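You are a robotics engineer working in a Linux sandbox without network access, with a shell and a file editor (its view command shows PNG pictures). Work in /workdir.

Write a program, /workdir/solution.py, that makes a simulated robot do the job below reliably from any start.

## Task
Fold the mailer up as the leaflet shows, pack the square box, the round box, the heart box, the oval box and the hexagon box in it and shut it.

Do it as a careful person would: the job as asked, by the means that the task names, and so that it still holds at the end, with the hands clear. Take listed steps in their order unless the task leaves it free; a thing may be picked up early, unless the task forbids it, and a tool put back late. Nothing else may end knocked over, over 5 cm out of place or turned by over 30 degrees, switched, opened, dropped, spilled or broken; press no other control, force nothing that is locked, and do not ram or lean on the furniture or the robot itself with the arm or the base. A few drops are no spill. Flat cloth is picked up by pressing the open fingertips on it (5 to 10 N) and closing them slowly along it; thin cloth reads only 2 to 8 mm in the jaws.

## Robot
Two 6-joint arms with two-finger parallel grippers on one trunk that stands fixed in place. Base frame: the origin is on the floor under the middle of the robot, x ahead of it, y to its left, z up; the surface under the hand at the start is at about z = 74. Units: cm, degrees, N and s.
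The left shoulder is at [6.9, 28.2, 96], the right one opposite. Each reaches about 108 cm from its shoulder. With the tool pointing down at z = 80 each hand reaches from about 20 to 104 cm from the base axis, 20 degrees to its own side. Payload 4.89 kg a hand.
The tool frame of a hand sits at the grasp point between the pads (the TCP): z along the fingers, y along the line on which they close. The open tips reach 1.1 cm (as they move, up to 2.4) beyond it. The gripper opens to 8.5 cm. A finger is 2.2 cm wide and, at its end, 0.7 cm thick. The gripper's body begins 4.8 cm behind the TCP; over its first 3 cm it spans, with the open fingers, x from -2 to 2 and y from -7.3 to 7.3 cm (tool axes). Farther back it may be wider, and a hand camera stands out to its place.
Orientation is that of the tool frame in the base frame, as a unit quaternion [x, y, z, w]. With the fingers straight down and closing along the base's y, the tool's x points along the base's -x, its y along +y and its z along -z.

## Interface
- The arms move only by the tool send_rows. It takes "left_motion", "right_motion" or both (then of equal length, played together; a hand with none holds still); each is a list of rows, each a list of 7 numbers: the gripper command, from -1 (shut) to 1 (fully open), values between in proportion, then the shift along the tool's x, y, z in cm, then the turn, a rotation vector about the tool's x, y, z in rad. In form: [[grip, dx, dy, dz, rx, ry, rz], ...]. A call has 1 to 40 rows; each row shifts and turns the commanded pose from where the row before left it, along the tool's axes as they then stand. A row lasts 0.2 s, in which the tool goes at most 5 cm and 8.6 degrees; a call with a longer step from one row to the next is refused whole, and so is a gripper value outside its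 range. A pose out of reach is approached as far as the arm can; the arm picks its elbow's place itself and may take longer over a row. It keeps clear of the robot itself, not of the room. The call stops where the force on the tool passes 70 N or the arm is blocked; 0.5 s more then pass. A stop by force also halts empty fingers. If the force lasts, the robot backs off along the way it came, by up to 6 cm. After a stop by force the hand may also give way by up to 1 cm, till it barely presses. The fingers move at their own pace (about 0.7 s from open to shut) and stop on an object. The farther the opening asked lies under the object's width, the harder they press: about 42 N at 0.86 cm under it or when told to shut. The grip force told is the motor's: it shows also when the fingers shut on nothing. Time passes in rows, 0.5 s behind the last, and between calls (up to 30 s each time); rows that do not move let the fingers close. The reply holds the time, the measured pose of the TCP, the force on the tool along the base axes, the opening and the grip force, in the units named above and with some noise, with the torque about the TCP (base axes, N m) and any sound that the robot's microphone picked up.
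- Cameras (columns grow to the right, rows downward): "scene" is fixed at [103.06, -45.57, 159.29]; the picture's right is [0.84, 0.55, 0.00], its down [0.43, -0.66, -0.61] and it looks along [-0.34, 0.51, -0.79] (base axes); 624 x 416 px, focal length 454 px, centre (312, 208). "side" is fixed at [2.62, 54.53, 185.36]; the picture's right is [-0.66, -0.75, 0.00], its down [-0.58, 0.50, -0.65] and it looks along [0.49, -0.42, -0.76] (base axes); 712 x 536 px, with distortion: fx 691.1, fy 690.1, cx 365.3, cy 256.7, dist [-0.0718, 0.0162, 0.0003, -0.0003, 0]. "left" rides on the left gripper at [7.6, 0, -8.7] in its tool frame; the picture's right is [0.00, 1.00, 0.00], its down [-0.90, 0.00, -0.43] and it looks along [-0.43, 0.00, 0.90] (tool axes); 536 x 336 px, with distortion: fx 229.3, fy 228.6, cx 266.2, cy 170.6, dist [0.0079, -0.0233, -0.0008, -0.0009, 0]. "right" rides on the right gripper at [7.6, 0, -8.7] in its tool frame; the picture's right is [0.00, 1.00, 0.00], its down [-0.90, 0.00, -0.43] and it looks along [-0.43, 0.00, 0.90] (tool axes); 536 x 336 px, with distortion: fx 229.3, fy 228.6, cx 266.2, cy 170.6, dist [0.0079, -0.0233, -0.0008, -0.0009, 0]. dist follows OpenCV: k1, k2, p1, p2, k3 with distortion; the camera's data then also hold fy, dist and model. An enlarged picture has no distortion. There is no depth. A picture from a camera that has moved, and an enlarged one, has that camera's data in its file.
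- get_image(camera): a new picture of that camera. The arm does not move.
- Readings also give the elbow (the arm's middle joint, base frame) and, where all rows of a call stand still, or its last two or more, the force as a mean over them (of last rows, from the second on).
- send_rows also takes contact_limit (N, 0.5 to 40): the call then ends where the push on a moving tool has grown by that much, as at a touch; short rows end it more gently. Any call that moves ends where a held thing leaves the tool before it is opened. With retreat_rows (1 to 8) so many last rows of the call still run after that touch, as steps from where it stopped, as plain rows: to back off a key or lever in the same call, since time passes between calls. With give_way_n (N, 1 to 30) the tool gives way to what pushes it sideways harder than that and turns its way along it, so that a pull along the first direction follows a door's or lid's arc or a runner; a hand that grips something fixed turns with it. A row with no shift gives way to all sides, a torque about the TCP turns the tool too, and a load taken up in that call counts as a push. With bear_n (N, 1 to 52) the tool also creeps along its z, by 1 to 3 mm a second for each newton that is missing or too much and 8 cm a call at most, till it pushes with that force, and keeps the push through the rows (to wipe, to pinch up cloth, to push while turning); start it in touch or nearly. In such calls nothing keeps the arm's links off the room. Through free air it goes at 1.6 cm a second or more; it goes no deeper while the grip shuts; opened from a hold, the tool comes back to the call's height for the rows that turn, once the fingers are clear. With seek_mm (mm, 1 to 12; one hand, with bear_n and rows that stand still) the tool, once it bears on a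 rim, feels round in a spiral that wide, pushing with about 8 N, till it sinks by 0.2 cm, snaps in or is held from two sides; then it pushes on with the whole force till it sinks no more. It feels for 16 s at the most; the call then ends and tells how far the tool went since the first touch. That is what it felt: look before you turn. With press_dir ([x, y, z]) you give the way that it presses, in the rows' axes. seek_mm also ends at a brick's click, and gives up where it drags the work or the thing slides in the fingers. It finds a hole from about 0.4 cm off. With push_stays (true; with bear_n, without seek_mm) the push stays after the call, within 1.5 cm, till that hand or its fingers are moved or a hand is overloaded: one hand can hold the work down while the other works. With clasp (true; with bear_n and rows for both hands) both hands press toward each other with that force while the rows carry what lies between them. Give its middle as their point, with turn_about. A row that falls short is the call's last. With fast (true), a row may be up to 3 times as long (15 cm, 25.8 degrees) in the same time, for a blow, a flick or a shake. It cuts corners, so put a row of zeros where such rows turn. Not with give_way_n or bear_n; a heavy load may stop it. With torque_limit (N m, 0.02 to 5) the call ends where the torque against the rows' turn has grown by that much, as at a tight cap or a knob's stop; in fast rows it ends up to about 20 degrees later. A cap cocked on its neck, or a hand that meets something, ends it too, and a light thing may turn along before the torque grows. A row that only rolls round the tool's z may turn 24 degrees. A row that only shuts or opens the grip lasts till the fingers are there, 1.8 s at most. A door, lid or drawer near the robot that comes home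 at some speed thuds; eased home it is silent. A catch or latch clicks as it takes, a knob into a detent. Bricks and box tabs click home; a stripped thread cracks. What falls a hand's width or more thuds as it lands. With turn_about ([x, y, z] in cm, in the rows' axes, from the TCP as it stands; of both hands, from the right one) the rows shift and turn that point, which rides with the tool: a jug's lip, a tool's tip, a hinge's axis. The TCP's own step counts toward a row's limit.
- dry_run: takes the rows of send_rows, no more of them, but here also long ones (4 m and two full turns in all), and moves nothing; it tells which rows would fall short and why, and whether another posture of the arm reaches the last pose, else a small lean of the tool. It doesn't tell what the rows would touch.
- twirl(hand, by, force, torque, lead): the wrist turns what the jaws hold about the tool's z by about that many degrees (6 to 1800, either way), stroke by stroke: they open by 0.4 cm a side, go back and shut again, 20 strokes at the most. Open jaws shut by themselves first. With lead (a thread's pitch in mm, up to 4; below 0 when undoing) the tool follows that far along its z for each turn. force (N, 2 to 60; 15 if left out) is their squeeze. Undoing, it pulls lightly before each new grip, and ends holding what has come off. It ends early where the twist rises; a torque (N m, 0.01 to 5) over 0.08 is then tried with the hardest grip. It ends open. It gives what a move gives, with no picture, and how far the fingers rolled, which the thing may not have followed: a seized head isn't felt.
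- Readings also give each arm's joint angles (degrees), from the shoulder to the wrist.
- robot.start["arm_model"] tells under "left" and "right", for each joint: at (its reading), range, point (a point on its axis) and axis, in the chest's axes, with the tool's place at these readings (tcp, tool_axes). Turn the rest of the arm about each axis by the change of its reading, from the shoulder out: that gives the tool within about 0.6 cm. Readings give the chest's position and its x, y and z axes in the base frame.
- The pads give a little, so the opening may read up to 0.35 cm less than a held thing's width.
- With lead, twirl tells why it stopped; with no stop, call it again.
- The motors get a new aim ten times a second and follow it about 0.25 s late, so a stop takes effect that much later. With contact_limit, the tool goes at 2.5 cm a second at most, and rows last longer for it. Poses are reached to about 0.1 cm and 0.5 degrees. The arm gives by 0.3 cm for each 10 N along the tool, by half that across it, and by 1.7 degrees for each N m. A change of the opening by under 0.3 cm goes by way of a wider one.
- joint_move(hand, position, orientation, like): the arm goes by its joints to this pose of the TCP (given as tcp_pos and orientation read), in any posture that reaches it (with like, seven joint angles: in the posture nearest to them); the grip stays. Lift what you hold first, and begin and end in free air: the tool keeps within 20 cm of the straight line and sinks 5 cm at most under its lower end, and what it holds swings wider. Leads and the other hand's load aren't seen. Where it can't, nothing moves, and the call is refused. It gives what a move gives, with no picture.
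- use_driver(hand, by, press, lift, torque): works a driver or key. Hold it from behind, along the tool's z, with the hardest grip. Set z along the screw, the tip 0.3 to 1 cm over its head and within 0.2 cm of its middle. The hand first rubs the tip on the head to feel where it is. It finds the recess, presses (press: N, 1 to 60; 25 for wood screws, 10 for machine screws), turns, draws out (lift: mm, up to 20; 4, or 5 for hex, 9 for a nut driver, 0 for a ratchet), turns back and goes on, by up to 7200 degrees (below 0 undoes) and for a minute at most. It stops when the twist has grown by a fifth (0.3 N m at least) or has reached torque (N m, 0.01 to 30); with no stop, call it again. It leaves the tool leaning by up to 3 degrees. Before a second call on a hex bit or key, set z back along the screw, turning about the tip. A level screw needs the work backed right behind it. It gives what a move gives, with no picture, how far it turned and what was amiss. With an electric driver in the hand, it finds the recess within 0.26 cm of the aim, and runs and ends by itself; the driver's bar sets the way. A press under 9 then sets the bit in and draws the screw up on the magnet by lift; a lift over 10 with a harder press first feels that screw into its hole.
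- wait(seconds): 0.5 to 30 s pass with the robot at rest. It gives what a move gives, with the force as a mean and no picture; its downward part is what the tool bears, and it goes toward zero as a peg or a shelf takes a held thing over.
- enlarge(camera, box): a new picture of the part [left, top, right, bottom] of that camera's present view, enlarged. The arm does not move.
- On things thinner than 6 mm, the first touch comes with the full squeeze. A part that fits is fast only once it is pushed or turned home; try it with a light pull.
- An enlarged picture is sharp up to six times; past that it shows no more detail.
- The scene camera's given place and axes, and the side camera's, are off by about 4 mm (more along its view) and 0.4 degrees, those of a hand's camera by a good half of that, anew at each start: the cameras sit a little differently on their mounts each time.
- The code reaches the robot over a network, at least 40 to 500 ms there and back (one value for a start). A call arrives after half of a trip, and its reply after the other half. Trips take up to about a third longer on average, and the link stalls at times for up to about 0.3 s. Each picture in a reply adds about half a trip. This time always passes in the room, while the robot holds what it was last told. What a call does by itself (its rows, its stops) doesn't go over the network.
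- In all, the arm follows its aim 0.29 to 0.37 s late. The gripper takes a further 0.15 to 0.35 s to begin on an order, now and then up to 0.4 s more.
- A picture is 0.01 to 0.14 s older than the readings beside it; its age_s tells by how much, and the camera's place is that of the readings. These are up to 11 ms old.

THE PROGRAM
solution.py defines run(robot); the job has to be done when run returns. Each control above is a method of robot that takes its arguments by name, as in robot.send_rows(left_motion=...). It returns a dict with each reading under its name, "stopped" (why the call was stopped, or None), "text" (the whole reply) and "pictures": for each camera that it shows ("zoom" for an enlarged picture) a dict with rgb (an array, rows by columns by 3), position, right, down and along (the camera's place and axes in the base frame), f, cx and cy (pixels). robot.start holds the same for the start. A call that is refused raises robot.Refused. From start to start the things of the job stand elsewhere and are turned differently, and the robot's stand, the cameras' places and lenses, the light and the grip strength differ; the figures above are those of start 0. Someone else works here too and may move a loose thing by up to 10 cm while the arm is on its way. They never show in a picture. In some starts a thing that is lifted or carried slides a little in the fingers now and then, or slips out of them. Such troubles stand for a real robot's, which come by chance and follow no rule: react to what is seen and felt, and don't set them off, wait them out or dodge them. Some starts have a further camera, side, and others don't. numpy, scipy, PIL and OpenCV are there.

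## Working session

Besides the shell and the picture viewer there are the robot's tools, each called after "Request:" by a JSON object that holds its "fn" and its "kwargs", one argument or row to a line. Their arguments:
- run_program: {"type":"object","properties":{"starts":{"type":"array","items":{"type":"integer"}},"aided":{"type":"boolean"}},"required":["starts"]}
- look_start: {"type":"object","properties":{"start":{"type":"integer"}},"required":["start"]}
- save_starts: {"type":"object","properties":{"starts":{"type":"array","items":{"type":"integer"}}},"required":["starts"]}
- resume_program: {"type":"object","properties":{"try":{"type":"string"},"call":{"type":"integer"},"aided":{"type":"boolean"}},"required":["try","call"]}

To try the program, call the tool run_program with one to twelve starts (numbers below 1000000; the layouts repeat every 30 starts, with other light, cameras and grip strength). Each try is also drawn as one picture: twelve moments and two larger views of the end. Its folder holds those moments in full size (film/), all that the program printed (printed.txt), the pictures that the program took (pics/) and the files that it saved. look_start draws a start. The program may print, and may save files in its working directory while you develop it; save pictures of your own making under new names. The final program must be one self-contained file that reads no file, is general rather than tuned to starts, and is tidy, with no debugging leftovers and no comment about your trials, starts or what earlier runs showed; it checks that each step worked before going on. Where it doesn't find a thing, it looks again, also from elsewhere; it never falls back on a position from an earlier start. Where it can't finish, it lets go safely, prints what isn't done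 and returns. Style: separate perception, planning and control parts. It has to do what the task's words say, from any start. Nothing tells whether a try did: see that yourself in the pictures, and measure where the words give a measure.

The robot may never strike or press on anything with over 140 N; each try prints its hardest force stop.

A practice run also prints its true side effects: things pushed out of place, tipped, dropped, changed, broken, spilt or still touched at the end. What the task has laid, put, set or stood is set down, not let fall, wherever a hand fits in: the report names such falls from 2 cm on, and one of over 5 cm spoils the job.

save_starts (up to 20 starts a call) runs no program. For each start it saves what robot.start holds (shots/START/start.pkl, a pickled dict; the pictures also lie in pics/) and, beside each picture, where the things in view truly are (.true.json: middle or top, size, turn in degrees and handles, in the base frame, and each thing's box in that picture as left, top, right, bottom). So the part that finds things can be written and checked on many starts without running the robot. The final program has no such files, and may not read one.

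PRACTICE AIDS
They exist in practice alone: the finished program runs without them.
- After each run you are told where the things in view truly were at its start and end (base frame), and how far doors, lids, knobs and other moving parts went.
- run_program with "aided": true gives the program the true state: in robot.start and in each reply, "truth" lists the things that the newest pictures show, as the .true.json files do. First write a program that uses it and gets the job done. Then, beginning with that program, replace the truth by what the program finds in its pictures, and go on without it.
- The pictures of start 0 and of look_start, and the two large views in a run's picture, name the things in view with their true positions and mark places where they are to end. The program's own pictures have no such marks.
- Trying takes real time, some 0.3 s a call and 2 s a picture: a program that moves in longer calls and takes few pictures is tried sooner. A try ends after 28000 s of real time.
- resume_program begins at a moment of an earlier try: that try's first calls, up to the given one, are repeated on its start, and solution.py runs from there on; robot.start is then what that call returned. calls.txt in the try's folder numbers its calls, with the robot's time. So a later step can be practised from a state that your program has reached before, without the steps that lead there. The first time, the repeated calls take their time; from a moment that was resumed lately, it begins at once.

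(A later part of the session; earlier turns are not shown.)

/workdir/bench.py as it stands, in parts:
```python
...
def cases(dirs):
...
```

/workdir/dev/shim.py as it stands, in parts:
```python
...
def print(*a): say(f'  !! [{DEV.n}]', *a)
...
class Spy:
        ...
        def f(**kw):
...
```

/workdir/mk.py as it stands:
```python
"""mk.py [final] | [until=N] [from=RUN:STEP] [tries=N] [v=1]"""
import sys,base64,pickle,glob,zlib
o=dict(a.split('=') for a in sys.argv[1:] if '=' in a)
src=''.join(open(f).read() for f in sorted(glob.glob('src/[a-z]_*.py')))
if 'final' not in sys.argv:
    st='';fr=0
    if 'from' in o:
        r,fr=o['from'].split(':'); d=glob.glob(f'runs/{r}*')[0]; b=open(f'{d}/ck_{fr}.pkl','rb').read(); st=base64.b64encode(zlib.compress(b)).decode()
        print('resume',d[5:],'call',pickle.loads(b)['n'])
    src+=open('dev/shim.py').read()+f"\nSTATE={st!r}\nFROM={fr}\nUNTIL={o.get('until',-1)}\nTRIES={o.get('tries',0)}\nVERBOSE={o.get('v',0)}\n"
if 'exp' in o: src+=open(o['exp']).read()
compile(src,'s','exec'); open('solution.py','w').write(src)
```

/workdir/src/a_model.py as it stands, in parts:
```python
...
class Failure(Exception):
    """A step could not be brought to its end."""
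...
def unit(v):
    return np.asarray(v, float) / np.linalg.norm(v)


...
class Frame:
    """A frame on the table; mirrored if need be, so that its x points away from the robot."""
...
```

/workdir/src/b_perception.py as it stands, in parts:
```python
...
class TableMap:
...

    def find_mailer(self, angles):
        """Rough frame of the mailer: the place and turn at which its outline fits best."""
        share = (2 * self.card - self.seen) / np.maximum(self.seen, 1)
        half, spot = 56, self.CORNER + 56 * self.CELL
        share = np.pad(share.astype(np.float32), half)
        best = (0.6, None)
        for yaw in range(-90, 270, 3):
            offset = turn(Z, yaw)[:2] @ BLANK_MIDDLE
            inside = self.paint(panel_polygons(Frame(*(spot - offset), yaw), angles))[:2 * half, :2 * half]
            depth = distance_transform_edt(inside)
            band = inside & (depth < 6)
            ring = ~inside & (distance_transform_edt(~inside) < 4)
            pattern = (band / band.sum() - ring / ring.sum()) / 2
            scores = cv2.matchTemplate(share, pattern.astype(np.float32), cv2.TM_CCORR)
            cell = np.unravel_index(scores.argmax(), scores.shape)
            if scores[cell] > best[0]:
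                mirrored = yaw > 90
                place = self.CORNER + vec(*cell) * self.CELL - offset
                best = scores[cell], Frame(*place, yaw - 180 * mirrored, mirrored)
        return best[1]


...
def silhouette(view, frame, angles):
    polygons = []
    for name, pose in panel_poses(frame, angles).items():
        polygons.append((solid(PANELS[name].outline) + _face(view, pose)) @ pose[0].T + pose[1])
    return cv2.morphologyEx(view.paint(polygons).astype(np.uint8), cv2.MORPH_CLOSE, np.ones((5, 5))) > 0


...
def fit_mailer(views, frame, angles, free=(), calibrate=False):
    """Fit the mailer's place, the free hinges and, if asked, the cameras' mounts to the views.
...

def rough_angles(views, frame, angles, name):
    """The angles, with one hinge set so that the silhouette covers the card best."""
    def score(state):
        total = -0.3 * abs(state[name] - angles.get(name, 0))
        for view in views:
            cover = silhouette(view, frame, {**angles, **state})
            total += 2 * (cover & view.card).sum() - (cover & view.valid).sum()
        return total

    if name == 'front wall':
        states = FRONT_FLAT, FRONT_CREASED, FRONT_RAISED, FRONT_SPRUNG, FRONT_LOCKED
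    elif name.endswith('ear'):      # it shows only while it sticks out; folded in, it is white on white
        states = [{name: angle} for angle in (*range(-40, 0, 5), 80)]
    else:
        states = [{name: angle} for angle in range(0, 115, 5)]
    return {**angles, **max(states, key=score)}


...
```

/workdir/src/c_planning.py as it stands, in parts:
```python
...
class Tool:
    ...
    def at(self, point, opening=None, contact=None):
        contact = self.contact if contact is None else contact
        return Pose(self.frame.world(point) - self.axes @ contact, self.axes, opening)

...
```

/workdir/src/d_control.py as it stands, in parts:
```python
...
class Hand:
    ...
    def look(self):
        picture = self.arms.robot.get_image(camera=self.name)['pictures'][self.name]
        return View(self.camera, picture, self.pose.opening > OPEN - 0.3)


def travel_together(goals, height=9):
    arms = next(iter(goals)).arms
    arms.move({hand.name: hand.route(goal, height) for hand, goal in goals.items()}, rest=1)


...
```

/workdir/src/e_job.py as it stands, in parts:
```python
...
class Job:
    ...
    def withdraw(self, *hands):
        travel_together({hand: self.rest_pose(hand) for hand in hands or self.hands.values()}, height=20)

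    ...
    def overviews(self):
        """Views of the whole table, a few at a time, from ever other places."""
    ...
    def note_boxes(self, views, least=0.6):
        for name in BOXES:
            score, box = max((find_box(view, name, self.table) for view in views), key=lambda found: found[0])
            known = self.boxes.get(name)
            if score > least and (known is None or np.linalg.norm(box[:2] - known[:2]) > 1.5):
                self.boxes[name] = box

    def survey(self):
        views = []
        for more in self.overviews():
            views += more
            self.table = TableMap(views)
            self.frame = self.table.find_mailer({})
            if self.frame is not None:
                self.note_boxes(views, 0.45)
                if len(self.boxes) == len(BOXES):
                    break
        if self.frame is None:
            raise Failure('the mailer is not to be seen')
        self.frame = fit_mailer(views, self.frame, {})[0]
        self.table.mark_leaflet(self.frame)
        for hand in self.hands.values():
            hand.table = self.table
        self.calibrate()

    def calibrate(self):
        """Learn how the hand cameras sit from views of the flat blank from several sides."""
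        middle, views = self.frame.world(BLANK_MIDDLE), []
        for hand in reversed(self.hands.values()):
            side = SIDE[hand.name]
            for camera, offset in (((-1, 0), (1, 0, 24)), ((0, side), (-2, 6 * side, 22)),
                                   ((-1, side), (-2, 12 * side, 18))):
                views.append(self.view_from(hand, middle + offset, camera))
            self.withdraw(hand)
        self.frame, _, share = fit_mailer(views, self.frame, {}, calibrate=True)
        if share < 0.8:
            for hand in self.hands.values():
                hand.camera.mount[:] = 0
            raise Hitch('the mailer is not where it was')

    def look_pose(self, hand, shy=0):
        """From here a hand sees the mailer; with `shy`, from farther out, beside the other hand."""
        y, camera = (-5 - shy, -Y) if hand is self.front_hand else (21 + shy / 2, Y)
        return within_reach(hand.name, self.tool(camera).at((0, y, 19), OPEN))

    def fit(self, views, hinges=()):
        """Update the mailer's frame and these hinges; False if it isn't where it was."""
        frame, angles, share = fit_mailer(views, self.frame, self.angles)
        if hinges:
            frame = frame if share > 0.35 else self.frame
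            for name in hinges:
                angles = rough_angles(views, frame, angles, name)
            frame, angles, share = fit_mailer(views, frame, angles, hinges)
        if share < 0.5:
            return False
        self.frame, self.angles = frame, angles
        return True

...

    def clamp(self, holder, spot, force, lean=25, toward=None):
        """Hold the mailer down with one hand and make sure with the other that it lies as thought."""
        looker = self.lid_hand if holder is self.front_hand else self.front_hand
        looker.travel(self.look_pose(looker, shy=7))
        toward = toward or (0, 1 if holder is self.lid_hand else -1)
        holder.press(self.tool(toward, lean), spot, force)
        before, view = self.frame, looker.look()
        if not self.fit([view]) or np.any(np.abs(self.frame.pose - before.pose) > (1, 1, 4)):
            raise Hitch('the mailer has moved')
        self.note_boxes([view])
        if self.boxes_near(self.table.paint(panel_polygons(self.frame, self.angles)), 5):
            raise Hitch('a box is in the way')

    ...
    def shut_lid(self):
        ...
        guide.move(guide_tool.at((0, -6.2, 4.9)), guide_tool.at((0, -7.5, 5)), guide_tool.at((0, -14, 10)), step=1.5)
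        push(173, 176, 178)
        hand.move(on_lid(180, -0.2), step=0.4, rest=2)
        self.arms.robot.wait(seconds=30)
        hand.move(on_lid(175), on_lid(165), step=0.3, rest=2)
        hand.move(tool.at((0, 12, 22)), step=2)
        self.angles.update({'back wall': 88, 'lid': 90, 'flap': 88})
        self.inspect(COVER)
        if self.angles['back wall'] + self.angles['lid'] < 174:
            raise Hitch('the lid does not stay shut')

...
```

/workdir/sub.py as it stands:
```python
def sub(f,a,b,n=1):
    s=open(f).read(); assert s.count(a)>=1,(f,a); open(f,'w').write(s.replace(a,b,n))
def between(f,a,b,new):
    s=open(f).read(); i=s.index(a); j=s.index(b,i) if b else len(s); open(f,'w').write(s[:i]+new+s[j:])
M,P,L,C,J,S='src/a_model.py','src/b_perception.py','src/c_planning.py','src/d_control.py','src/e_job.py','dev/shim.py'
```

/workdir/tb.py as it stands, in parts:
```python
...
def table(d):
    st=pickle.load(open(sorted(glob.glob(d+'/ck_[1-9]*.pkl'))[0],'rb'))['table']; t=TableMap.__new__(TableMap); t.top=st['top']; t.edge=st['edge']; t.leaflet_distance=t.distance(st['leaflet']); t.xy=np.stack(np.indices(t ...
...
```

```bash
cd /workdir; cat > tmp1.py <<'E'
from sub import *
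between(P,'def rough_angles','    if name ==','''def coverage(views, frame, angles):
    """The pixels of card that the silhouette covers, less all others that it covers."""
    covers = [silhouette(view, frame, angles) for view in views]
    return sum(2 * (cover & view.card).sum() - (cover & view.valid).sum() for view, cover in zip(views, covers))


def rough_frame(views, frame, angles):
    """The frame, not far from this one, at which the silhouette covers the card best."""
    for shifts, turns in ((range(-12, 13, 2), (0,)), ((-1, 0, 1), range(-30, 31, 5)), ((-1, 0, 1), (-2, 0, 2))):
        frame = max((frame.at(frame.pose + change) for change in product(shifts, shifts, turns)),
                    key=lambda frame: coverage(views, frame, angles))
    return frame


def rough_angles(views, frame, angles, name):
    """The angles, with one hinge set so that the silhouette covers the card best."""
    def score(state):
        return coverage(views, frame, {**angles, **state}) - 0.3 * abs(state[name] - angles.get(name, 0))

''')
sub(P,'''    def find_mailer(self, angles):
        """Rough frame of the mailer: the place''','''    def find_blank(self):
        """Rough frame of the flat mailer: the place''')
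sub(P,"Frame(*(spot - offset), yaw), angles))","Frame(*(spot - offset), yaw)))")
sub(J,"self.table.find_mailer({})","self.table.find_blank()")
sub(J,"        if share < 0.8:","        if share < 0.7:")
between(J,"    def fit(self","    def clamp",'''    def fit(self, views, hinges=(), guess=None):
        """Update the mailer's frame and these hinges; False if it isn't where it is thought to be."""
        guess = guess or self.frame
        frame, angles, share = fit_mailer(views, guess, self.angles)
        if hinges:
            frame = frame if share > 0.35 else guess
            for name in hinges:
                angles = rough_angles(views, frame, angles, name)
            frame, angles, share = fit_mailer(views, frame, angles, hinges)
        if share < 0.5:
            return False
        self.frame, self.angles = frame, angles
        return True

    def inspect(self, hinges=()):
        """Look at the mailer with both hands, and search for it if it has gone."""
        searches = self.overviews()
        while True:
            hands = self.front_hand, self.lid_hand
            travel_together({hand: self.look_pose(hand) for hand in hands}, self.headroom)
            views = [hand.look() for hand in hands]
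            if self.fit(views, hinges) or self.fit(views, hinges, rough_frame(views, self.frame, self.angles)):
                self.note_boxes(views)
                return
            views = next(searches, None)
            if views is None:
                raise Failure('the mailer is not to be seen')
            self.withdraw()
            self.fit(views, hinges, rough_frame(views, self.frame, self.angles))
            self.note_boxes(views)

''')
sub(J,"self.angles['lid'] < 174","self.angles['lid'] < 168")
E
python3 tmp1.py; cat > tmp2.py <<'E'
from bench import *
rng=np.random.default_rng(1); n=0
for d,vs,fr,a in cases(sys.argv[1:]):
    if len(vs)==2:
        t=time.time(); g=fr.at(fr.pose+np.r_[unit(rng.normal(size=2))*rng.uniform(4,10),rng.normal()*10]); f,_,q=fit_mailer(vs,rough_frame(vs,g,a),a); print([v.n for v in vs],f.pose-fr.pose,round(q,2),round(time.time()-t,1))
E
python3 tmp2.py runs/053_start{1,2}; grep -h "FIT \[[0-9, ]*\]" runs/053_*/log.txt | awk 'NF>0' | grep -E "FIT \[([0-9]+, ){5}" | cut -c1-100; grep -B6 -A8 '!!' runs/053_start1/log.txt | cut -c1-150
```

```text
[33, 34] [ 0.1   0.03 -0.3 ] 0.97 3.8
[68, 69] [ 0.06  0.06 -0.3 ] 0.9 3.3
[101, 102] [ 0.09  0.02 -0.38] 0.99 3.0
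[156, 157] [ 0.12 -0.02  0.47] 0.95 3.3
[204, 205] [ 0.06 -0.02 -0.28] 0.91 3.0
[235, 236] [ 0.09 -0.03  0.51] 0.94 2.5
[279, 280] [ 0.1   0.01 -0.18] 0.94 2.5
[334, 335] [ 0.24 -0.01  0.08] 0.8 3.5
[406, 407] [ 0.38 -0.04  0.76] 0.89 3.3
[48, 49] [ 0.04  0.08 -0.11] 0.99 3.4
[58, 59] [0.01 0.14 0.41] 0.82 3.3
[94, 95] [-0.01  0.11  0.32] 0.78 3.1
[127, 128] [-0.03  0.13  0.3 ] 0.92 3.3
[183, 184] [-0.01  0.03  0.1 ] 0.9 3.5
[227, 228] [0.01 0.07 0.27] 0.86 3.6
[292, 293] [-0.   -0.01  0.41] 0.85 4.1
[345, 346] [ 0.16 -0.01  0.08] 0.79 4.3
[359, 360] [ 0.19 -0.04  0.06] 0.79 4.2
   FIT [12, 14, 16, 19, 21, 23] q=1.00 [79.47 -7.74  4.58] d=[0.21 0.36 0.04] {} | bw=0 fw=0 iw=0 l=
   FIT [12, 14, 16, 19, 21, 23] q=1.00 [78.95  5.75  7.63] d=[ 0.12 -0.23 -0.  ] {} | bw=0 fw=0 iw=0
   FIT [12, 14, 16, 19, 21, 23] q=1.00 [ 79.14  -5.92 -24.12] d=[ 0.13 -0.09  0.05] {} | bw=0 fw=0 i
   FIT [12, 14, 16, 19, 21, 23] q=1.00 [73.66 -2.47 -0.08] d=[ 0.11 -0.02 -0.06] {} | bw=0 fw=0 iw=0
[224] 542 l5 p=[-2.66 39.08 10.33] e=[-0.    0.11  0.04] F=[0.8  0.29 0.5 ] o=6.64/0
[225] 543 l1 p=[-2.59 38.95  7.32] e=[ 0.08 -0.02  0.03] F=[-0.2  0.  -0.1] o=6.64/0
[226] 545 l8 p=[-2.71 39.01  3.23] e=[-0.05  0.04 -0.06] F=[-0.2  0.1  0.8] o=6.64/0
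[227] 547 l1 p=[-2.71 39.01  3.23] e=[-0.05  0.04 -0.06] F=[ 0.   0.4 -0.3] o=4.3/16
[228] 548 l4 p=[-2.74 38.92  8.98] e=[-0.07 -0.05 -0.01] F=[ 0.3 -0.2  0. ] o=4.3/17
[229] 551 l17 p=[-3.43 24.69  9.04] e=[ 2.17 27.09  0.05] F=[ 0.2 -0.   0.7] o=3.98/0 stopped in row 8 (left hand): the held thing left the tool; the 
  !! [229] pack the round box: stopped in row 8 (left hand): the held thing left the tool; the commanded pose is now the measured one
[230] 552 l3 p=[-3.4  24.82  9.03] e=[ 0.03  0.13 -0.01] F=[-0.4  0.2  0. ] o=3.98/0
[231] 553 l1 p=[-3.4  24.82  9.02] e=[ 0.03  0.13 -0.02] F=[-0.89  0.81 -1.  ] o=5.4/0
[232] 555 l5 p=[-3.31 24.94 13.06] e=[0.12 0.25 0.06] F=[-0.6   0.21  0.9 ] o=5.4/0
[233] 556 r3 p=[-12.47 -32.36  25.76] e=[ 0.06  0.08 -0.01] F=[0.4 0.1 0.4] o=8.52/0
[234] 560 l15 p=[-0.11 20.88 21.33] e=[-0.11 -0.12 -0.06] F=[0.21 0.7  0.7 ] o=8.51/0
[234] 560 r15 p=[ 0.02 -4.97 21.23] e=[ 0.02  0.03 -0.16] F=[-0.2 -0.1 -0.2] o=8.52/0
   FIT [235, 236] q=0.92 [74.07 -9.31  0.5 ] d=[-0.06  0.04 -0.2 ] {} | fw=89 iw=86 l=0 lf=75 lfe=90 llw=100 rfe=90 rs=90 wt=93 dM=[-0.07  0.01] -0.5
   BOX 235 square box 0.88 [ 79.92 -11.57  91.64] [0.22 0.23] 2 0
--
   BOX 269 oval box 0.98 [ 85.74  34.14 159.28] [ 0.14 -0.06] 179 0
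[270] 635 l5 p=[12.43 43.59 10.17] e=[-0.01  0.2  -0.02] F=[-0.4   0.11 -0.3 ] o=5.84/0
[271] 636 l1 p=[12.54 43.29  7.12] e=[ 0.09 -0.1  -0.07] F=[-0.1 -0.2  0.3] o=5.84/0
[272] 639 l8 p=[12.48 43.29  3.3 ] e=[ 0.03 -0.1   0.11] F=[ 1.1  -0.22  0.1 ] o=5.84/0
[273] 640 l1 p=[12.48 43.3   3.29] e=[ 0.03 -0.09  0.1 ] F=[ 0.9   0.18 -0.9 ] o=3.12/0
[274] 642 l1 p=[12.48 43.3   3.29] e=[ 0.03 -0.09  0.1 ] F=[ 0.39 -0.41  0.1 ] o=2.61/0
  !! [274] pack the oval box: the oval box is not in the jaws
[275] 643 r3 p=[-12.87 -32.42  25.87] e=[-0.04 -0.17 -0.13] F=[ 0.01  0.6  -0.8 ] o=8.52/0
[276] 644 l1 p=[12.48 43.3   3.29] e=[ 0.03 -0.09  0.1 ] F=[0.81 0.68 0.9 ] o=4.13/0
[277] 647 l9 p=[12.46 43.51 13.04] e=[0.01 0.12 0.04] F=[-0.61 -0.59  0.1 ] o=4.13/0
[278] 651 l15 p=[-0.09 20.77 21.49] e=[-0.09 -0.23  0.1 ] F=[-0.08  0.9   0.7 ] o=8.51/0
[278] 651 r15 p=[-0.   -5.07 21.32] e=[-0.   -0.07 -0.07] F=[ 0.6   0.19 -0.4 ] o=8.52/0
   FIT [279, 280] q=0.81 [74.07 -9.45  0.77] d=[-0.1   0.04 -0.39] {} | fw=89 iw=86 l=0 lf=75 lfe=90 llw=100 rfe=90 rs=90 wt=93 dM=[-0.07 -0.05] 0.2
   BOX 279 square box 0.85 [ 79.92 -11.75   1.75] [0.22 0.15] 1 0
   BOX 280 square box 0.91 [ 80.01 -12.21   2.05] [ 0.31 -0.31] 1 0
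```

```bash
cd /workdir; python3 mk.py
```

```text
(no output)
```

Request:
{"fn": "run_program", "kwargs": {
  "starts": [2,4,6,7,8,9,10,11],
  "aided": true
}}

```text
start 2: the program ran to its end; ended at 880 s after 357 calls; force stops 0; side effects: none; picture: runs/054_start2/film.png
truly, at the start (base frame, cm): mailer middle [79.1, -6.0, 74.1], turned -24.0 degrees; square box middle [90.9, -22.8, 75.5], turned 162.0 degrees; mailer inside top [79.2, -5.9, 74.3], turned -24.0 degrees; round box middle [74.3, 33.1, 75.5], turned 17.0 degrees; heart box middle [68.3, -26.3, 75.3], turned 118.0 degrees; oval box middle [97.3, 25.5, 75.4], turned -146.0 degrees; hexagon box middle [71.4, -35.8, 75.5], turned -49.0 degrees; mailer left front ear middle [65.1, -10.0, 74.1], turned to -0.0 degrees (shut 90.0, open 0.0); mailer left lid wing middle [77.2, 14.8, 74.1], turned to 0.0 degrees (shut 90.0, open 0.0); mailer left back ear middle [72.7, 6.9, 74.1], turned to 0.0 degrees (shut 90.0, open 0.0); mailer inner wall middle [73.4, -18.8, 74.1], turned to 0.0 degrees (shut 90.0, open 0.0); mailer wall top middle [74.4, -16.6, 74.1], turned to -0.0 degrees (shut 90.0, open 0.0); mailer left side middle [68.9, -1.4, 74.1], turned to 0.0 degrees (shut 90.0, open 0.0); mailer front wall middle [75.4, -14.4, 74.1], turned to -0.0 degrees (shut 90.0, open 0.0); mailer lid middle [86.4, 10.3, 74.1], turned to 0.0 degrees (shut 90.0, open 0.0); mailer back wall middle [82.9, 2.4, 74.1], turned to -0.0 degrees (shut 90.0, open 0.0)
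truly, at the end (base frame, cm): mailer middle [68.7, -8.9, 74.1], turned -1.0 degrees; square box middle [74.5, -11.2, 75.8], turned 179.0 degrees; mailer inside top [68.7, -8.7, 74.3], turned -1.0 degrees; round box middle [63.3, -11.2, 75.8], turned 16.0 degrees; heart box middle [69.1, -4.7, 75.6], turned -136.0 degrees; oval box middle [68.9, -11.4, 75.7], turned 179.0 degrees; hexagon box middle [63.7, -5.7, 75.8], turned 29.0 degrees; mailer wall top middle [68.6, -15.7, 78.3], turned to 80.2 degrees (shut 90.0, open 0.0); mailer left front ear middle [62.0, -15.6, 76.2], turned to 89.5 degrees (shut 90.0, open 0.0); mailer front wall middle [68.6, -16.1, 76.2], turned to 89.4 degrees (shut 90.0, open 0.0); mailer inner wall middle [68.7, -15.4, 76.4], turned to 98.7 degrees (shut 90.0, open 0.0); mailer lid flap middle [68.7, -14.9, 76.8], turned to 87.0 degrees (shut 90.0, open 0.0); mailer right front ear middle [75.3, -15.8, 76.2], turned to 89.5 degrees (shut 90.0, open 0.0); mailer lid middle [68.7, -8.2, 78.3], turned to 92.3 degrees (shut 90.0, open 0.0); mailer left lid wing middle [60.1, -8.3, 76.8], turned to 94.0 degrees (shut 90.0, open 0.0); mailer left side middle [59.6, -8.8, 76.2], turned to 89.4 degrees (shut 90.0, open 0.0)
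truly, parts that move: mailer left front ear turns from 90 (shut) to 0 (open) degrees: -0 at the start, -40.9 to 141.6 on the way, 89.5 at the end; mailer left lid wing turns from 90 (shut) to 0 (open) degrees: 0 at the start, 0 to 167.1 on the way, 94 at the end; mailer left back ear turns from 90 (shut) to 0 (open) degrees: 0 at the start, -40.9 to 139.3 on the way, 84.2 at the end; mailer inner wall turns from 90 (shut) to 0 (open) degrees: 0 at the start, -0.1 to 119 on the way, 98.7 at the end; mailer wall top turns from 90 (shut) to 0 (open) degrees: -0 at the start, -0 to 82.9 on the way, 80.2 at the end; mailer left side turns from 90 (shut) to 0 (open) degrees: 0 at the start, -0.8 to 149.4 on the way, 89.4 at the end; mailer front wall turns from 90 (shut) to 0 (open) degrees: -0 at the start, -0.1 to 90.6 on the way, 89.4 at the end; mailer lid turns from 90 (shut) to 0 (open) degrees: 0 at the start, -28.1 to 92.3 on the way, 92.3 at the end
11 shut the lid: call 356 t=872 fw=89 iw=99 l=92 lf=87 lfe=90 llw=94 rfe=90 rlw=101 wt=80 dM=[-0.02 -0.09] -0.2
cpu 68 t 879.8

start 4: the program ran to its end; ended at 986 s after 344 calls; force stops 0; side effects: none; picture: runs/054_start4/film.png
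truly, at the start (base frame, cm): mailer middle [78.1, -14.1, 74.1], turned 30.0 degrees; square box middle [93.2, -41.1, 75.5], turned 69.0 degrees; mailer inside top [78.0, -13.9, 74.3], turned 30.0 degrees; round box middle [77.5, 32.0, 75.5], turned -49.0 degrees; heart box middle [97.7, -31.4, 75.3], turned 70.0 degrees; oval box middle [80.8, 14.5, 75.4], turned -125.0 degrees; hexagon box middle [66.0, -35.3, 75.5], turned -42.0 degrees; mailer lid flap middle [65.2, 8.7, 74.1], turned to 0.0 degrees (shut 90.0, open 0.0); mailer left lid wing middle [60.2, -3.3, 74.1], turned to 0.0 degrees (shut 90.0, open 0.0); mailer lid middle [69.3, 1.5, 74.1], turned to -0.0 degrees (shut 90.0, open 0.0); mailer left back ear middle [63.9, -11.6, 74.1], turned to 0.0 degrees (shut 90.0, open 0.0); mailer right lid wing middle [78.0, 6.8, 74.1], turned to 0.0 degrees (shut 90.0, open 0.0); mailer back wall middle [73.6, -6.0, 74.1], turned to -0.0 degrees (shut 90.0, open 0.0); mailer left side middle [68.3, -19.6, 74.1], turned to 0.0 degrees (shut 90.0, open 0.0); mailer left front ear middle [73.0, -27.7, 74.1], turned to -0.0 degrees (shut 90.0, open 0.0); mailer right back ear middle [83.3, -0.6, 74.1], turned to 0.0 degrees (shut 90.0, open 0.0)
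truly, at the end (base frame, cm): mailer middle [69.2, -9.4, 74.1], turned 0.0 degrees; square box middle [75.0, -11.9, 75.8], turned 90.0 degrees; mailer inside top [69.2, -9.3, 74.3], turned 0.0 degrees; heart box middle [70.6, -5.5, 75.6], turned 138.0 degrees; oval box middle [69.2, -11.9, 75.7], turned 178.0 degrees; hexagon box middle [64.0, -6.3, 75.8], turned 29.0 degrees; mailer wall top middle [69.2, -16.3, 78.3], turned to 86.6 degrees (shut 90.0, open 0.0); mailer left front ear middle [62.6, -16.3, 76.2], turned to 89.5 degrees (shut 90.0, open 0.0); mailer front wall middle [69.2, -16.6, 76.2], turned to 89.3 degrees (shut 90.0, open 0.0); mailer inner wall middle [69.2, -15.9, 76.3], turned to 92.4 degrees (shut 90.0, open 0.0); mailer lid flap middle [69.2, -15.5, 76.8], turned to 86.8 degrees (shut 90.0, open 0.0); mailer right front ear middle [75.8, -16.3, 76.2], turned to 89.5 degrees (shut 90.0, open 0.0); mailer lid middle [69.2, -8.7, 78.3], turned to 92.4 degrees (shut 90.0, open 0.0); mailer left lid wing middle [60.6, -9.0, 76.8], turned to 93.7 degrees (shut 90.0, open 0.0); mailer left side middle [60.0, -9.4, 76.2], turned to 89.4 degrees (shut 90.0, open 0.0); mailer right lid wing middle [77.6, -9.0, 76.8], turned to 101.6 degrees (shut 90.0, open 0.0)
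truly, parts that move: mailer lid flap turns from 90 (shut) to 0 (open) degrees: 0 at the start, -0.1 to 133 on the way, 86.8 at the end; mailer left lid wing turns from 90 (shut) to 0 (open) degrees: 0 at the start, 0 to 163.6 on the way, 93.7 at the end; mailer lid turns from 90 (shut) to 0 (open) degrees: -0 at the start, -26.1 to 92.4 on the way, 92.4 at the end; mailer left back ear turns from 90 (shut) to 0 (open) degrees: 0 at the start, -54.4 to 140.8 on the way, 84.5 at the end; mailer right lid wing turns from 90 (shut) to 0 (open) degrees: 0 at the start, 0 to 169.9 on the way, 101.6 at the end; mailer back wall turns from 90 (shut) to 0 (open) degrees: -0 at the start, -0.2 to 90.6 on the way, 86.9 at the end; mailer left side turns from 90 (shut) to 0 (open) degrees: 0 at the start, -0.1 to 153.1 on the way, 89.4 at the end; mailer left front ear turns from 90 (shut) to 0 (open) degrees: -0 at the start, -54.5 to 142.2 on the way, 89.5 at the end
  !! [289] raise the back wall: something is in the way of the fingers
11 shut the lid: call 343 t=976 fw=89 iw=92 l=92 lf=87 lfe=90 llw=94 rfe=90 rlw=102 wt=87 dM=[ 0.04 -0.01] -0.0
FAILED in shut the lid call 344 Hitch('the left hand fell short of its aim')
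cpu 71 t 985.3

start 6: the program ran to its end; ended at 1042 s after 394 calls; force stops 0; side effects: none; picture: runs/054_start6/film.png
truly, at the start (base frame, cm): mailer middle [76.1, -0.2, 74.1], turned -30.0 degrees; square box middle [68.3, -27.4, 75.5], turned 29.0 degrees; mailer inside top [76.2, 0.0, 74.3], turned -30.0 degrees; round box middle [90.7, 39.4, 75.5], turned 85.0 degrees; heart box middle [86.4, -21.5, 75.3], turned 93.0 degrees; oval box middle [83.3, 34.3, 75.4], turned -166.0 degrees; hexagon box middle [76.3, -28.4, 75.5], turned -59.0 degrees; mailer inner wall middle [69.1, -12.2, 74.1], turned to 0.0 degrees (shut 90.0, open 0.0); mailer wall top middle [70.3, -10.2, 74.1], turned to -0.0 degrees (shut 90.0, open 0.0); mailer front wall middle [71.5, -8.2, 74.1], turned to -0.0 degrees (shut 90.0, open 0.0); mailer right front ear middle [81.1, -13.9, 74.1], turned to -0.0 degrees (shut 90.0, open 0.0); mailer left front ear middle [61.7, -2.7, 74.1], turned to -0.0 degrees (shut 90.0, open 0.0); mailer right side middle [85.8, -5.8, 74.1], turned to 0.0 degrees (shut 90.0, open 0.0); mailer left side middle [66.4, 5.5, 74.1], turned to 0.0 degrees (shut 90.0, open 0.0)
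truly, at the end (base frame, cm): mailer middle [69.3, -9.2, 74.1], turned -4.0 degrees; square box middle [74.8, -12.3, 75.8], turned -5.0 degrees; mailer inside top [69.3, -9.1, 74.3], turned -4.0 degrees; round box middle [63.7, -11.2, 75.8], turned 66.0 degrees; heart box middle [70.0, -5.2, 75.6], turned -143.0 degrees; oval box middle [69.2, -11.8, 75.7], turned 175.0 degrees; hexagon box middle [64.5, -6.2, 75.8], turned 26.0 degrees; mailer wall top middle [68.8, -16.1, 78.3], turned to 86.2 degrees (shut 90.0, open 0.0); mailer left front ear middle [62.2, -15.5, 76.2], turned to 89.5 degrees (shut 90.0, open 0.0); mailer front wall middle [68.8, -16.4, 76.2], turned to 89.3 degrees (shut 90.0, open 0.0); mailer lid flap middle [68.8, -15.2, 76.9], turned to 87.1 degrees (shut 90.0, open 0.0); mailer inner wall middle [68.8, -15.7, 76.3], turned to 92.7 degrees (shut 90.0, open 0.0); mailer right front ear middle [75.4, -16.6, 76.2], turned to 89.5 degrees (shut 90.0, open 0.0); mailer lid middle [69.4, -8.5, 78.4], turned to 92.1 degrees (shut 90.0, open 0.0); mailer left lid wing middle [60.8, -8.1, 76.8], turned to 94.2 degrees (shut 90.0, open 0.0); mailer left side middle [60.2, -8.5, 76.2], turned to 89.4 degrees (shut 90.0, open 0.0)
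truly, parts that move: mailer inner wall turns from 90 (shut) to 0 (open) degrees: 0 at the start, -0.2 to 115.3 on the way, 92.7 at the end; mailer wall top turns from 90 (shut) to 0 (open) degrees: -0 at the start, -0 to 90.1 on the way, 86.2 at the end; mailer front wall turns from 90 (shut) to 0 (open) degrees: -0 at the start, -0 to 90.3 on the way, 89.3 at the end; mailer right front ear turns from 90 (shut) to 0 (open) degrees: -0 at the start, -41.4 to 137.3 on the way, 89.5 at the end; mailer left front ear turns from 90 (shut) to 0 (open) degrees: -0 at the start, -46.5 to 139.2 on the way, 89.5 at the end; mailer right side turns from 90 (shut) to 0 (open) degrees: 0 at the start, 0 to 149.6 on the way, 89.4 at the end; mailer left side turns from 90 (shut) to 0 (open) degrees: 0 at the start, -0.1 to 150.9 on the way, 89.4 at the end; mailer left lid wing turns from 90 (shut) to 0 (open) degrees: 0 at the start, 0 to 167.2 on the way, 94.2 at the end
  !! [320] pack the hexagon box: stopped in row 4 (right hand): the held thing left the tool; the commanded pose is now the measured one
11 shut the lid: call 393 t=1034 fw=89 iw=93 l=92 lf=87 lfe=90 llw=94 rfe=90 rlw=99 wt=86 dM=[ 0.01 -0.01] 0.4
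cpu 80 t 1042.2

start 7: the program ran to its end; ended at 923 s after 375 calls; force stops 0; side effects: none; picture: runs/054_start7/film.png
truly, at the start (base frame, cm): mailer middle [75.9, -3.8, 74.1], turned -21.0 degrees; square box middle [68.5, -31.5, 75.5], turned -174.0 degrees; mailer inside top [76.0, -3.6, 74.3], turned -21.0 degrees; round box middle [64.3, 17.9, 75.5], turned 57.0 degrees; heart box middle [64.9, -20.4, 75.3], turned -123.0 degrees; oval box middle [87.4, 28.3, 75.4], turned -72.0 degrees; hexagon box middle [79.5, -28.7, 75.5], turned 147.0 degrees; mailer left lid wing middle [73.0, 16.9, 74.1], turned to 0.0 degrees (shut 90.0, open 0.0); mailer left back ear middle [68.8, 8.8, 74.1], turned to 0.0 degrees (shut 90.0, open 0.0); mailer lid middle [82.5, 12.9, 74.1], turned to 0.0 degrees (shut 90.0, open 0.0); mailer lid flap middle [85.5, 20.6, 74.1], turned to 0.0 degrees (shut 90.0, open 0.0); mailer inner wall middle [70.9, -16.8, 74.1], turned to 0.0 degrees (shut 90.0, open 0.0); mailer back wall middle [79.3, 4.8, 74.1], turned to -0.0 degrees (shut 90.0, open 0.0); mailer wall top middle [71.7, -14.6, 74.1], turned to -0.0 degrees (shut 90.0, open 0.0); mailer left side middle [65.5, 0.3, 74.1], turned to 0.0 degrees (shut 90.0, open 0.0); mailer front wall middle [72.6, -12.4, 74.1], turned to -0.0 degrees (shut 90.0, open 0.0)
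truly, at the end (base frame, cm): mailer middle [68.8, -9.0, 74.1], turned -1.0 degrees; square box middle [74.3, -11.3, 75.8], turned 179.0 degrees; mailer inside top [68.8, -8.8, 74.3], turned -1.0 degrees; round box middle [63.5, -11.1, 75.8], turned 66.0 degrees; heart box middle [69.3, -6.2, 75.6], turned -46.0 degrees; oval box middle [68.9, -11.4, 75.7], turned -2.0 degrees; hexagon box middle [63.7, -5.9, 75.8], turned -151.0 degrees; mailer wall top middle [68.6, -15.8, 78.3], turned to 80.8 degrees (shut 90.0, open 0.0); mailer left front ear middle [62.0, -15.7, 76.2], turned to 89.5 degrees (shut 90.0, open 0.0); mailer front wall middle [68.6, -16.1, 76.2], turned to 89.3 degrees (shut 90.0, open 0.0); mailer inner wall middle [68.6, -15.4, 76.3], turned to 98.1 degrees (shut 90.0, open 0.0); mailer lid flap middle [68.6, -15.0, 76.6], turned to 86.3 degrees (shut 90.0, open 0.0); mailer right front ear middle [75.2, -15.9, 76.2], turned to 89.5 degrees (shut 90.0, open 0.0); mailer lid middle [68.8, -8.3, 78.2], turned to 93.1 degrees (shut 90.0, open 0.0); mailer left side middle [59.6, -8.8, 76.2], turned to 89.4 degrees (shut 90.0, open 0.0); mailer left lid wing middle [60.2, -8.3, 76.7], turned to 95.2 degrees (shut 90.0, open 0.0)
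truly, parts that move: mailer left lid wing turns from 90 (shut) to 0 (open) degrees: 0 at the start, -0.1 to 164.4 on the way, 95.2 at the end; mailer left back ear turns from 90 (shut) to 0 (open) degrees: 0 at the start, -45.4 to 138 on the way, 83.8 at the end; mailer lid turns from 90 (shut) to 0 (open) degrees: 0 at the start, -25.3 to 93.1 on the way, 93.1 at the end; mailer lid flap turns from 90 (shut) to 0 (open) degrees: 0 at the start, 0 to 133.4 on the way, 86.3 at the end; mailer inner wall turns from 90 (shut) to 0 (open) degrees: 0 at the start, -0.1 to 124.1 on the way, 98.1 at the end; mailer back wall turns from 90 (shut) to 0 (open) degrees: -0 at the start, -0.2 to 90.6 on the way, 87 at the end; mailer wall top turns from 90 (shut) to 0 (open) degrees: -0 at the start, -0 to 83 on the way, 80.8 at the end; mailer left side turns from 90 (shut) to 0 (open) degrees: 0 at the start, -0.9 to 150.6 on the way, 89.4 at the end
11 shut the lid: call 374 t=915 fw=89 iw=98 l=93 lf=86 lfe=90 llw=95 rfe=90 rlw=99 wt=81 dM=[ 0.01 -0.13] 0.1
cpu 69 t 922.5

start 8: the program ran to its end; ended at 885 s after 350 calls; force stops 0; side effects: none; picture: runs/054_start8/film.png
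truly, at the start (base frame, cm): mailer middle [83.5, -4.6, 74.1], turned -6.0 degrees; square box middle [67.5, -27.0, 75.5], turned 32.0 degrees; mailer inside top [83.5, -4.4, 74.3], turned -6.0 degrees; round box middle [87.4, 36.9, 75.5], turned 38.0 degrees; heart box middle [80.4, -40.2, 75.3], turned 112.0 degrees; oval box middle [69.4, 28.1, 75.4], turned -93.0 degrees; hexagon box middle [75.6, -29.3, 75.5], turned -77.0 degrees; mailer left lid wing middle [75.3, 14.6, 74.1], turned to 0.0 degrees (shut 90.0, open 0.0); mailer lid flap middle [86.3, 21.5, 74.1], turned to 0.0 degrees (shut 90.0, open 0.0); mailer left back ear middle [73.3, 5.7, 74.1], turned to 0.0 degrees (shut 90.0, open 0.0); mailer lid middle [85.4, 13.3, 74.1], turned to 0.0 degrees (shut 90.0, open 0.0); mailer left front ear middle [71.4, -12.7, 74.1], turned to -0.0 degrees (shut 90.0, open 0.0); mailer back wall middle [84.5, 4.6, 74.1], turned to -0.0 degrees (shut 90.0, open 0.0); mailer left side middle [72.3, -3.4, 74.1], turned to 0.0 degrees (shut 90.0, open 0.0); mailer right lid wing middle [95.6, 12.4, 74.1], turned to 0.0 degrees (shut 90.0, open 0.0); mailer inner wall middle [82.0, -18.4, 74.1], turned to 0.0 degrees (shut 90.0, open 0.0)
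truly, at the end (base frame, cm): mailer middle [69.1, -9.8, 74.1], turned -2.0 degrees; square box middle [74.8, -12.6, 75.8], turned -2.0 degrees; mailer inside top [69.1, -9.7, 74.3], turned -2.0 degrees; round box middle [63.3, -12.1, 75.8], turned 24.0 degrees; heart box middle [69.6, -5.9, 75.6], turned -135.0 degrees; oval box middle [69.0, -12.4, 75.7], turned 179.0 degrees; hexagon box middle [64.2, -6.6, 75.8], turned 27.0 degrees; mailer wall top middle [68.8, -16.7, 78.2], turned to 91.2 degrees (shut 90.0, open 0.0); mailer left front ear middle [62.2, -16.4, 76.2], turned to 89.5 degrees (shut 90.0, open 0.0); mailer front wall middle [68.8, -17.0, 76.2], turned to 89.3 degrees (shut 90.0, open 0.0); mailer lid flap middle [68.9, -15.9, 76.8], turned to 86.8 degrees (shut 90.0, open 0.0); mailer inner wall middle [68.8, -16.3, 76.2], turned to 87.8 degrees (shut 90.0, open 0.0); mailer right front ear middle [75.4, -16.9, 76.2], turned to 89.5 degrees (shut 90.0, open 0.0); mailer lid middle [69.1, -9.1, 78.3], turned to 92.4 degrees (shut 90.0, open 0.0); mailer left lid wing middle [60.5, -9.1, 76.8], turned to 94.4 degrees (shut 90.0, open 0.0); mailer left side middle [59.9, -9.5, 76.2], turned to 89.4 degrees (shut 90.0, open 0.0)
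truly, parts that move: mailer left lid wing turns from 90 (shut) to 0 (open) degrees: 0 at the start, 0 to 164.1 on the way, 94.4 at the end; mailer lid flap turns from 90 (shut) to 0 (open) degrees: 0 at the start, 0 to 134.9 on the way, 86.8 at the end; mailer left back ear turns from 90 (shut) to 0 (open) degrees: 0 at the start, -56 to 140.4 on the way, 84.8 at the end; mailer lid turns from 90 (shut) to 0 (open) degrees: 0 at the start, -26.2 to 92.5 on the way, 92.4 at the end; mailer left front ear turns from 90 (shut) to 0 (open) degrees: -0 at the start, -56 to 141.6 on the way, 89.5 at the end; mailer back wall turns from 90 (shut) to 0 (open) degrees: -0 at the start, -0.2 to 90.6 on the way, 86.9 at the end; mailer left side turns from 90 (shut) to 0 (open) degrees: 0 at the start, 0 to 153.5 on the way, 89.4 at the end; mailer right lid wing turns from 90 (shut) to 0 (open) degrees: 0 at the start, 0 to 167.6 on the way, 100.1 at the end
11 shut the lid: call 349 t=878 fw=89 iw=88 l=92 lf=87 lfe=90 llw=94 rfe=90 rlw=100 wt=91 dM=[0.01 0.05] 0.2
cpu 64 t 885.2

start 9: the program ran to its end; ended at 850 s after 328 calls; force stops 0; side effects: none; picture: runs/054_start9/film.png
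truly, at the start (base frame, cm): mailer middle [73.9, -1.5, 74.1], turned -4.0 degrees; square box middle [70.5, -30.6, 75.5], turned -156.0 degrees; mailer inside top [73.9, -1.3, 74.3], turned -4.0 degrees; round box middle [80.0, 33.8, 75.5], turned -161.0 degrees; heart box middle [80.6, -28.2, 75.3], turned -141.0 degrees; oval box middle [92.8, 21.6, 75.4], turned -109.0 degrees; hexagon box middle [91.9, -23.3, 75.5], turned -49.0 degrees; mailer left lid wing middle [64.9, 17.4, 74.1], turned to 0.0 degrees (shut 90.0, open 0.0); mailer left front ear middle [62.1, -10.1, 74.1], turned to -0.0 degrees (shut 90.0, open 0.0); mailer left back ear middle [63.3, 8.4, 74.1], turned to 0.0 degrees (shut 90.0, open 0.0); mailer inner wall middle [73.0, -15.4, 74.1], turned to 0.0 degrees (shut 90.0, open 0.0); mailer left side middle [62.7, -0.7, 74.1], turned to 0.0 degrees (shut 90.0, open 0.0); mailer wall top middle [73.1, -13.1, 74.1], turned to -0.0 degrees (shut 90.0, open 0.0); mailer front wall middle [73.3, -10.7, 74.1], turned to -0.0 degrees (shut 90.0, open 0.0); mailer lid middle [75.1, 16.4, 74.1], turned to 0.0 degrees (shut 90.0, open 0.0); mailer lid flap middle [75.6, 24.7, 74.1], turned to 0.0 degrees (shut 90.0, open 0.0)
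truly, at the end (base frame, cm): mailer middle [68.9, -9.5, 74.1], turned -1.0 degrees; square box middle [74.7, -12.0, 75.8], turned -179.0 degrees; mailer inside top [68.9, -9.3, 74.3], turned -1.0 degrees; round box middle [63.3, -12.0, 75.8], turned -162.0 degrees; heart box middle [69.9, -7.0, 75.6], turned -45.0 degrees; oval box middle [69.0, -12.2, 75.7], turned 180.0 degrees; hexagon box middle [63.9, -6.8, 75.8], turned 30.0 degrees; mailer wall top middle [68.8, -16.3, 78.3], turned to 89.0 degrees (shut 90.0, open 0.0); mailer left front ear middle [62.2, -16.2, 76.2], turned to 89.5 degrees (shut 90.0, open 0.0); mailer front wall middle [68.8, -16.7, 76.2], turned to 89.3 degrees (shut 90.0, open 0.0); mailer lid flap middle [68.8, -15.5, 76.8], turned to 86.8 degrees (shut 90.0, open 0.0); mailer inner wall middle [68.8, -16.0, 76.3], turned to 90.1 degrees (shut 90.0, open 0.0); mailer right front ear middle [75.4, -16.4, 76.2], turned to 89.5 degrees (shut 90.0, open 0.0); mailer lid middle [68.9, -8.8, 78.3], turned to 92.4 degrees (shut 90.0, open 0.0); mailer left lid wing middle [60.3, -8.9, 76.8], turned to 93.8 degrees (shut 90.0, open 0.0); mailer left side middle [59.7, -9.4, 76.2], turned to 89.4 degrees (shut 90.0, open 0.0)
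truly, parts that move: mailer left lid wing turns from 90 (shut) to 0 (open) degrees: 0 at the start, 0 to 167.7 on the way, 93.8 at the end; mailer left front ear turns from 90 (shut) to 0 (open) degrees: -0 at the start, -66.6 to 139.6 on the way, 89.5 at the end; mailer left back ear turns from 90 (shut) to 0 (open) degrees: 0 at the start, -66.6 to 138 on the way, 84.9 at the end; mailer inner wall turns from 90 (shut) to 0 (open) degrees: 0 at the start, -0.1 to 108.5 on the way, 90.1 at the end; mailer left side turns from 90 (shut) to 0 (open) degrees: 0 at the start, -0.1 to 156.8 on the way, 89.4 at the end; mailer wall top turns from 90 (shut) to 0 (open) degrees: -0 at the start, -0 to 98.5 on the way, 89 at the end; mailer front wall turns from 90 (shut) to 0 (open) degrees: -0 at the start, -0 to 90.8 on the way, 89.3 at the end; mailer lid turns from 90 (shut) to 0 (open) degrees: 0 at the start, -29.5 to 92.4 on the way, 92.4 at the end
11 shut the lid: call 327 t=842 fw=89 iw=90 l=92 lf=87 lfe=90 llw=94 rfe=90 rlw=100 wt=89 dM=[-0.1  0. ] -0.3
cpu 65 t 849.6

start 10: the program ran to its end; ended at 1032 s after 367 calls; force stops 0; side effects: none; picture: runs/054_start10/film.png
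truly, at the start (base frame, cm): mailer middle [84.0, 0.3, 74.1], turned 24.0 degrees; square box middle [96.7, -25.9, 75.5], turned 102.0 degrees; mailer inside top [83.9, 0.4, 74.3], turned 24.0 degrees; round box middle [89.9, 33.5, 75.5], turned 21.0 degrees; heart box middle [87.1, -22.9, 75.3], turned -21.0 degrees; oval box middle [96.0, 46.2, 75.4], turned -15.0 degrees; hexagon box middle [77.1, -23.9, 75.5], turned 67.0 degrees; mailer left lid wing middle [67.2, 12.6, 74.1], turned to 0.0 degrees (shut 90.0, open 0.0); mailer lid flap middle [73.2, 24.1, 74.1], turned to 0.0 degrees (shut 90.0, open 0.0); mailer lid middle [76.6, 16.6, 74.1], turned to -0.0 degrees (shut 90.0, open 0.0); mailer left back ear middle [70.0, 4.0, 74.1], turned to 0.0 degrees (shut 90.0, open 0.0); mailer left front ear middle [77.6, -12.9, 74.1], turned to -0.0 degrees (shut 90.0, open 0.0); mailer back wall middle [80.2, 8.7, 74.1], turned to -0.0 degrees (shut 90.0, open 0.0); mailer right lid wing middle [85.8, 21.0, 74.1], turned to 0.0 degrees (shut 90.0, open 0.0); mailer left side middle [73.7, -4.3, 74.1], turned to 0.0 degrees (shut 90.0, open 0.0); mailer inner wall middle [89.7, -12.5, 74.1], turned to 0.0 degrees (shut 90.0, open 0.0)
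truly, at the end (base frame, cm): mailer middle [74.8, -10.0, 74.1], turned -1.0 degrees; square box middle [80.3, -12.8, 75.8], turned 88.0 degrees; mailer inside top [74.8, -9.8, 74.3], turned -1.0 degrees; round box middle [69.4, -12.2, 75.8], turned 18.0 degrees; heart box middle [76.7, -7.3, 75.6], turned 42.0 degrees; oval box middle [75.0, -12.5, 75.7], turned 0.0 degrees; hexagon box middle [69.8, -7.0, 75.8], turned 150.0 degrees; mailer left front ear middle [68.0, -16.7, 76.2], turned to 89.5 degrees (shut 90.0, open 0.0); mailer wall top middle [74.6, -16.8, 78.2], turned to 91.5 degrees (shut 90.0, open 0.0); mailer front wall middle [74.6, -17.2, 76.2], turned to 89.3 degrees (shut 90.0, open 0.0); mailer inner wall middle [74.7, -16.4, 76.2], turned to 87.5 degrees (shut 90.0, open 0.0); mailer lid flap middle [74.7, -16.0, 76.7], turned to 86.3 degrees (shut 90.0, open 0.0); mailer right front ear middle [81.3, -17.0, 76.2], turned to 89.5 degrees (shut 90.0, open 0.0); mailer left side middle [65.6, -9.8, 76.2], turned to 89.4 degrees (shut 90.0, open 0.0); mailer left lid wing middle [66.2, -9.3, 76.7], turned to 93.9 degrees (shut 90.0, open 0.0); mailer lid middle [74.8, -9.3, 78.3], turned to 92.9 degrees (shut 90.0, open 0.0)
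truly, parts that move: mailer left lid wing turns from 90 (shut) to 0 (open) degrees: 0 at the start, -3.5 to 161.8 on the way, 93.9 at the end; mailer lid flap turns from 90 (shut) to 0 (open) degrees: 0 at the start, -0.1 to 129.7 on the way, 86.3 at the end; mailer lid turns from 90 (shut) to 0 (open) degrees: -0 at the start, -18.1 to 92.9 on the way, 92.9 at the end; mailer left back ear turns from 90 (shut) to 0 (open) degrees: 0 at the start, -62.8 to 141.4 on the way, 84.1 at the end; mailer left front ear turns from 90 (shut) to 0 (open) degrees: -0 at the start, -62.8 to 141.6 on the way, 89.5 at the end; mailer back wall turns from 90 (shut) to 0 (open) degrees: -0 at the start, -0.3 to 90.6 on the way, 86.9 at the end; mailer right lid wing turns from 90 (shut) to 0 (open) degrees: 0 at the start, 0 to 162.8 on the way, 97.2 at the end; mailer left side turns from 90 (shut) to 0 (open) degrees: 0 at the start, -1.9 to 155.6 on the way, 89.4 at the end
11 shut the lid: call 366 t=1023 fw=89 iw=88 l=93 lf=86 lfe=90 llw=94 rfe=90 rlw=97 wt=92 dM=[-0.07 -0.03] 0.2
cpu 69 t 1031.9

start 11: the program ran to its end; ended at 930 s after 373 calls; force stops 0; side effects: none; picture: runs/054_start11/film.png
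truly, at the start (base frame, cm): mailer middle [83.5, -13.7, 74.1], turned 0.0 degrees; square box middle [70.2, -34.0, 75.5], turned 63.0 degrees; mailer inside top [83.5, -13.5, 74.3], turned 0.0 degrees; round box middle [80.1, 23.0, 75.5], turned -124.0 degrees; heart box middle [75.9, -43.6, 75.3], turned -152.0 degrees; oval box middle [69.3, 7.9, 75.4], turned -110.0 degrees; hexagon box middle [85.7, -35.8, 75.5], turned 1.0 degrees; mailer left lid wing middle [73.3, 4.6, 74.1], turned to 0.0 degrees (shut 90.0, open 0.0); mailer left front ear middle [72.3, -23.0, 74.1], turned to -0.0 degrees (shut 90.0, open 0.0); mailer left back ear middle [72.3, -4.5, 74.1], turned to 0.0 degrees (shut 90.0, open 0.0); mailer lid flap middle [83.6, 12.5, 74.1], turned to 0.0 degrees (shut 90.0, open 0.0); mailer left side middle [72.3, -13.6, 74.1], turned to 0.0 degrees (shut 90.0, open 0.0); mailer lid middle [83.5, 4.3, 74.1], turned to 0.0 degrees (shut 90.0, open 0.0); mailer inner wall middle [83.4, -27.6, 74.1], turned to 0.0 degrees (shut 90.0, open 0.0); mailer wall top middle [83.5, -25.3, 74.1], turned to -0.0 degrees (shut 90.0, open 0.0); mailer front wall middle [83.5, -22.9, 74.1], turned to -0.0 degrees (shut 90.0, open 0.0)
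truly, at the end (base frame, cm): mailer middle [73.8, -9.0, 74.1], turned -1.0 degrees; square box middle [79.6, -11.4, 75.8], turned 89.0 degrees; mailer inside top [73.8, -8.8, 74.3], turned -1.0 degrees; round box middle [68.2, -11.2, 75.8], turned -118.0 degrees; heart box middle [74.5, -6.4, 75.6], turned -46.0 degrees; hexagon box middle [69.0, -6.0, 75.8], turned 89.0 degrees; mailer left front ear middle [67.1, -15.8, 76.2], turned to 89.5 degrees (shut 90.0, open 0.0); mailer wall top middle [73.7, -15.9, 78.3], turned to 80.1 degrees (shut 90.0, open 0.0); mailer front wall middle [73.7, -16.2, 76.2], turned to 89.4 degrees (shut 90.0, open 0.0); mailer inner wall middle [73.7, -15.5, 76.4], turned to 98.8 degrees (shut 90.0, open 0.0); mailer lid flap middle [73.7, -15.0, 76.8], turned to 86.8 degrees (shut 90.0, open 0.0); mailer right front ear middle [80.3, -15.9, 76.2], turned to 89.5 degrees (shut 90.0, open 0.0); mailer left side middle [64.6, -8.9, 76.2], turned to 89.4 degrees (shut 90.0, open 0.0); mailer left lid wing middle [65.2, -8.5, 76.8], turned to 93.9 degrees (shut 90.0, open 0.0); mailer lid middle [73.8, -8.3, 78.3], turned to 92.5 degrees (shut 90.0, open 0.0)
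truly, parts that move: mailer left lid wing turns from 90 (shut) to 0 (open) degrees: 0 at the start, 0 to 165.9 on the way, 93.9 at the end; mailer left front ear turns from 90 (shut) to 0 (open) degrees: -0 at the start, -46.8 to 139.9 on the way, 89.5 at the end; mailer left back ear turns from 90 (shut) to 0 (open) degrees: 0 at the start, -46.7 to 136.9 on the way, 83.8 at the end; mailer lid flap turns from 90 (shut) to 0 (open) degrees: 0 at the start, 0 to 133.6 on the way, 86.8 at the end; mailer left side turns from 90 (shut) to 0 (open) degrees: 0 at the start, -0.7 to 150.9 on the way, 89.4 at the end; mailer lid turns from 90 (shut) to 0 (open) degrees: 0 at the start, -24.8 to 92.5 on the way, 92.5 at the end; mailer inner wall turns from 90 (shut) to 0 (open) degrees: 0 at the start, -0.1 to 123.8 on the way, 98.8 at the end; mailer wall top turns from 90 (shut) to 0 (open) degrees: -0 at the start, -0 to 82.3 on the way, 80.1 at the end
  !! [285] pack the oval box: stopped in row 9 (left hand): the held thing left the tool; the commanded pose is now the measured one
11 shut the lid: call 372 t=923 fw=89 iw=99 l=92 lf=87 lfe=90 llw=94 rfe=90 rlw=99 wt=80 dM=[-0.09 -0.04] -0.3
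cpu 68 t 930.4
```

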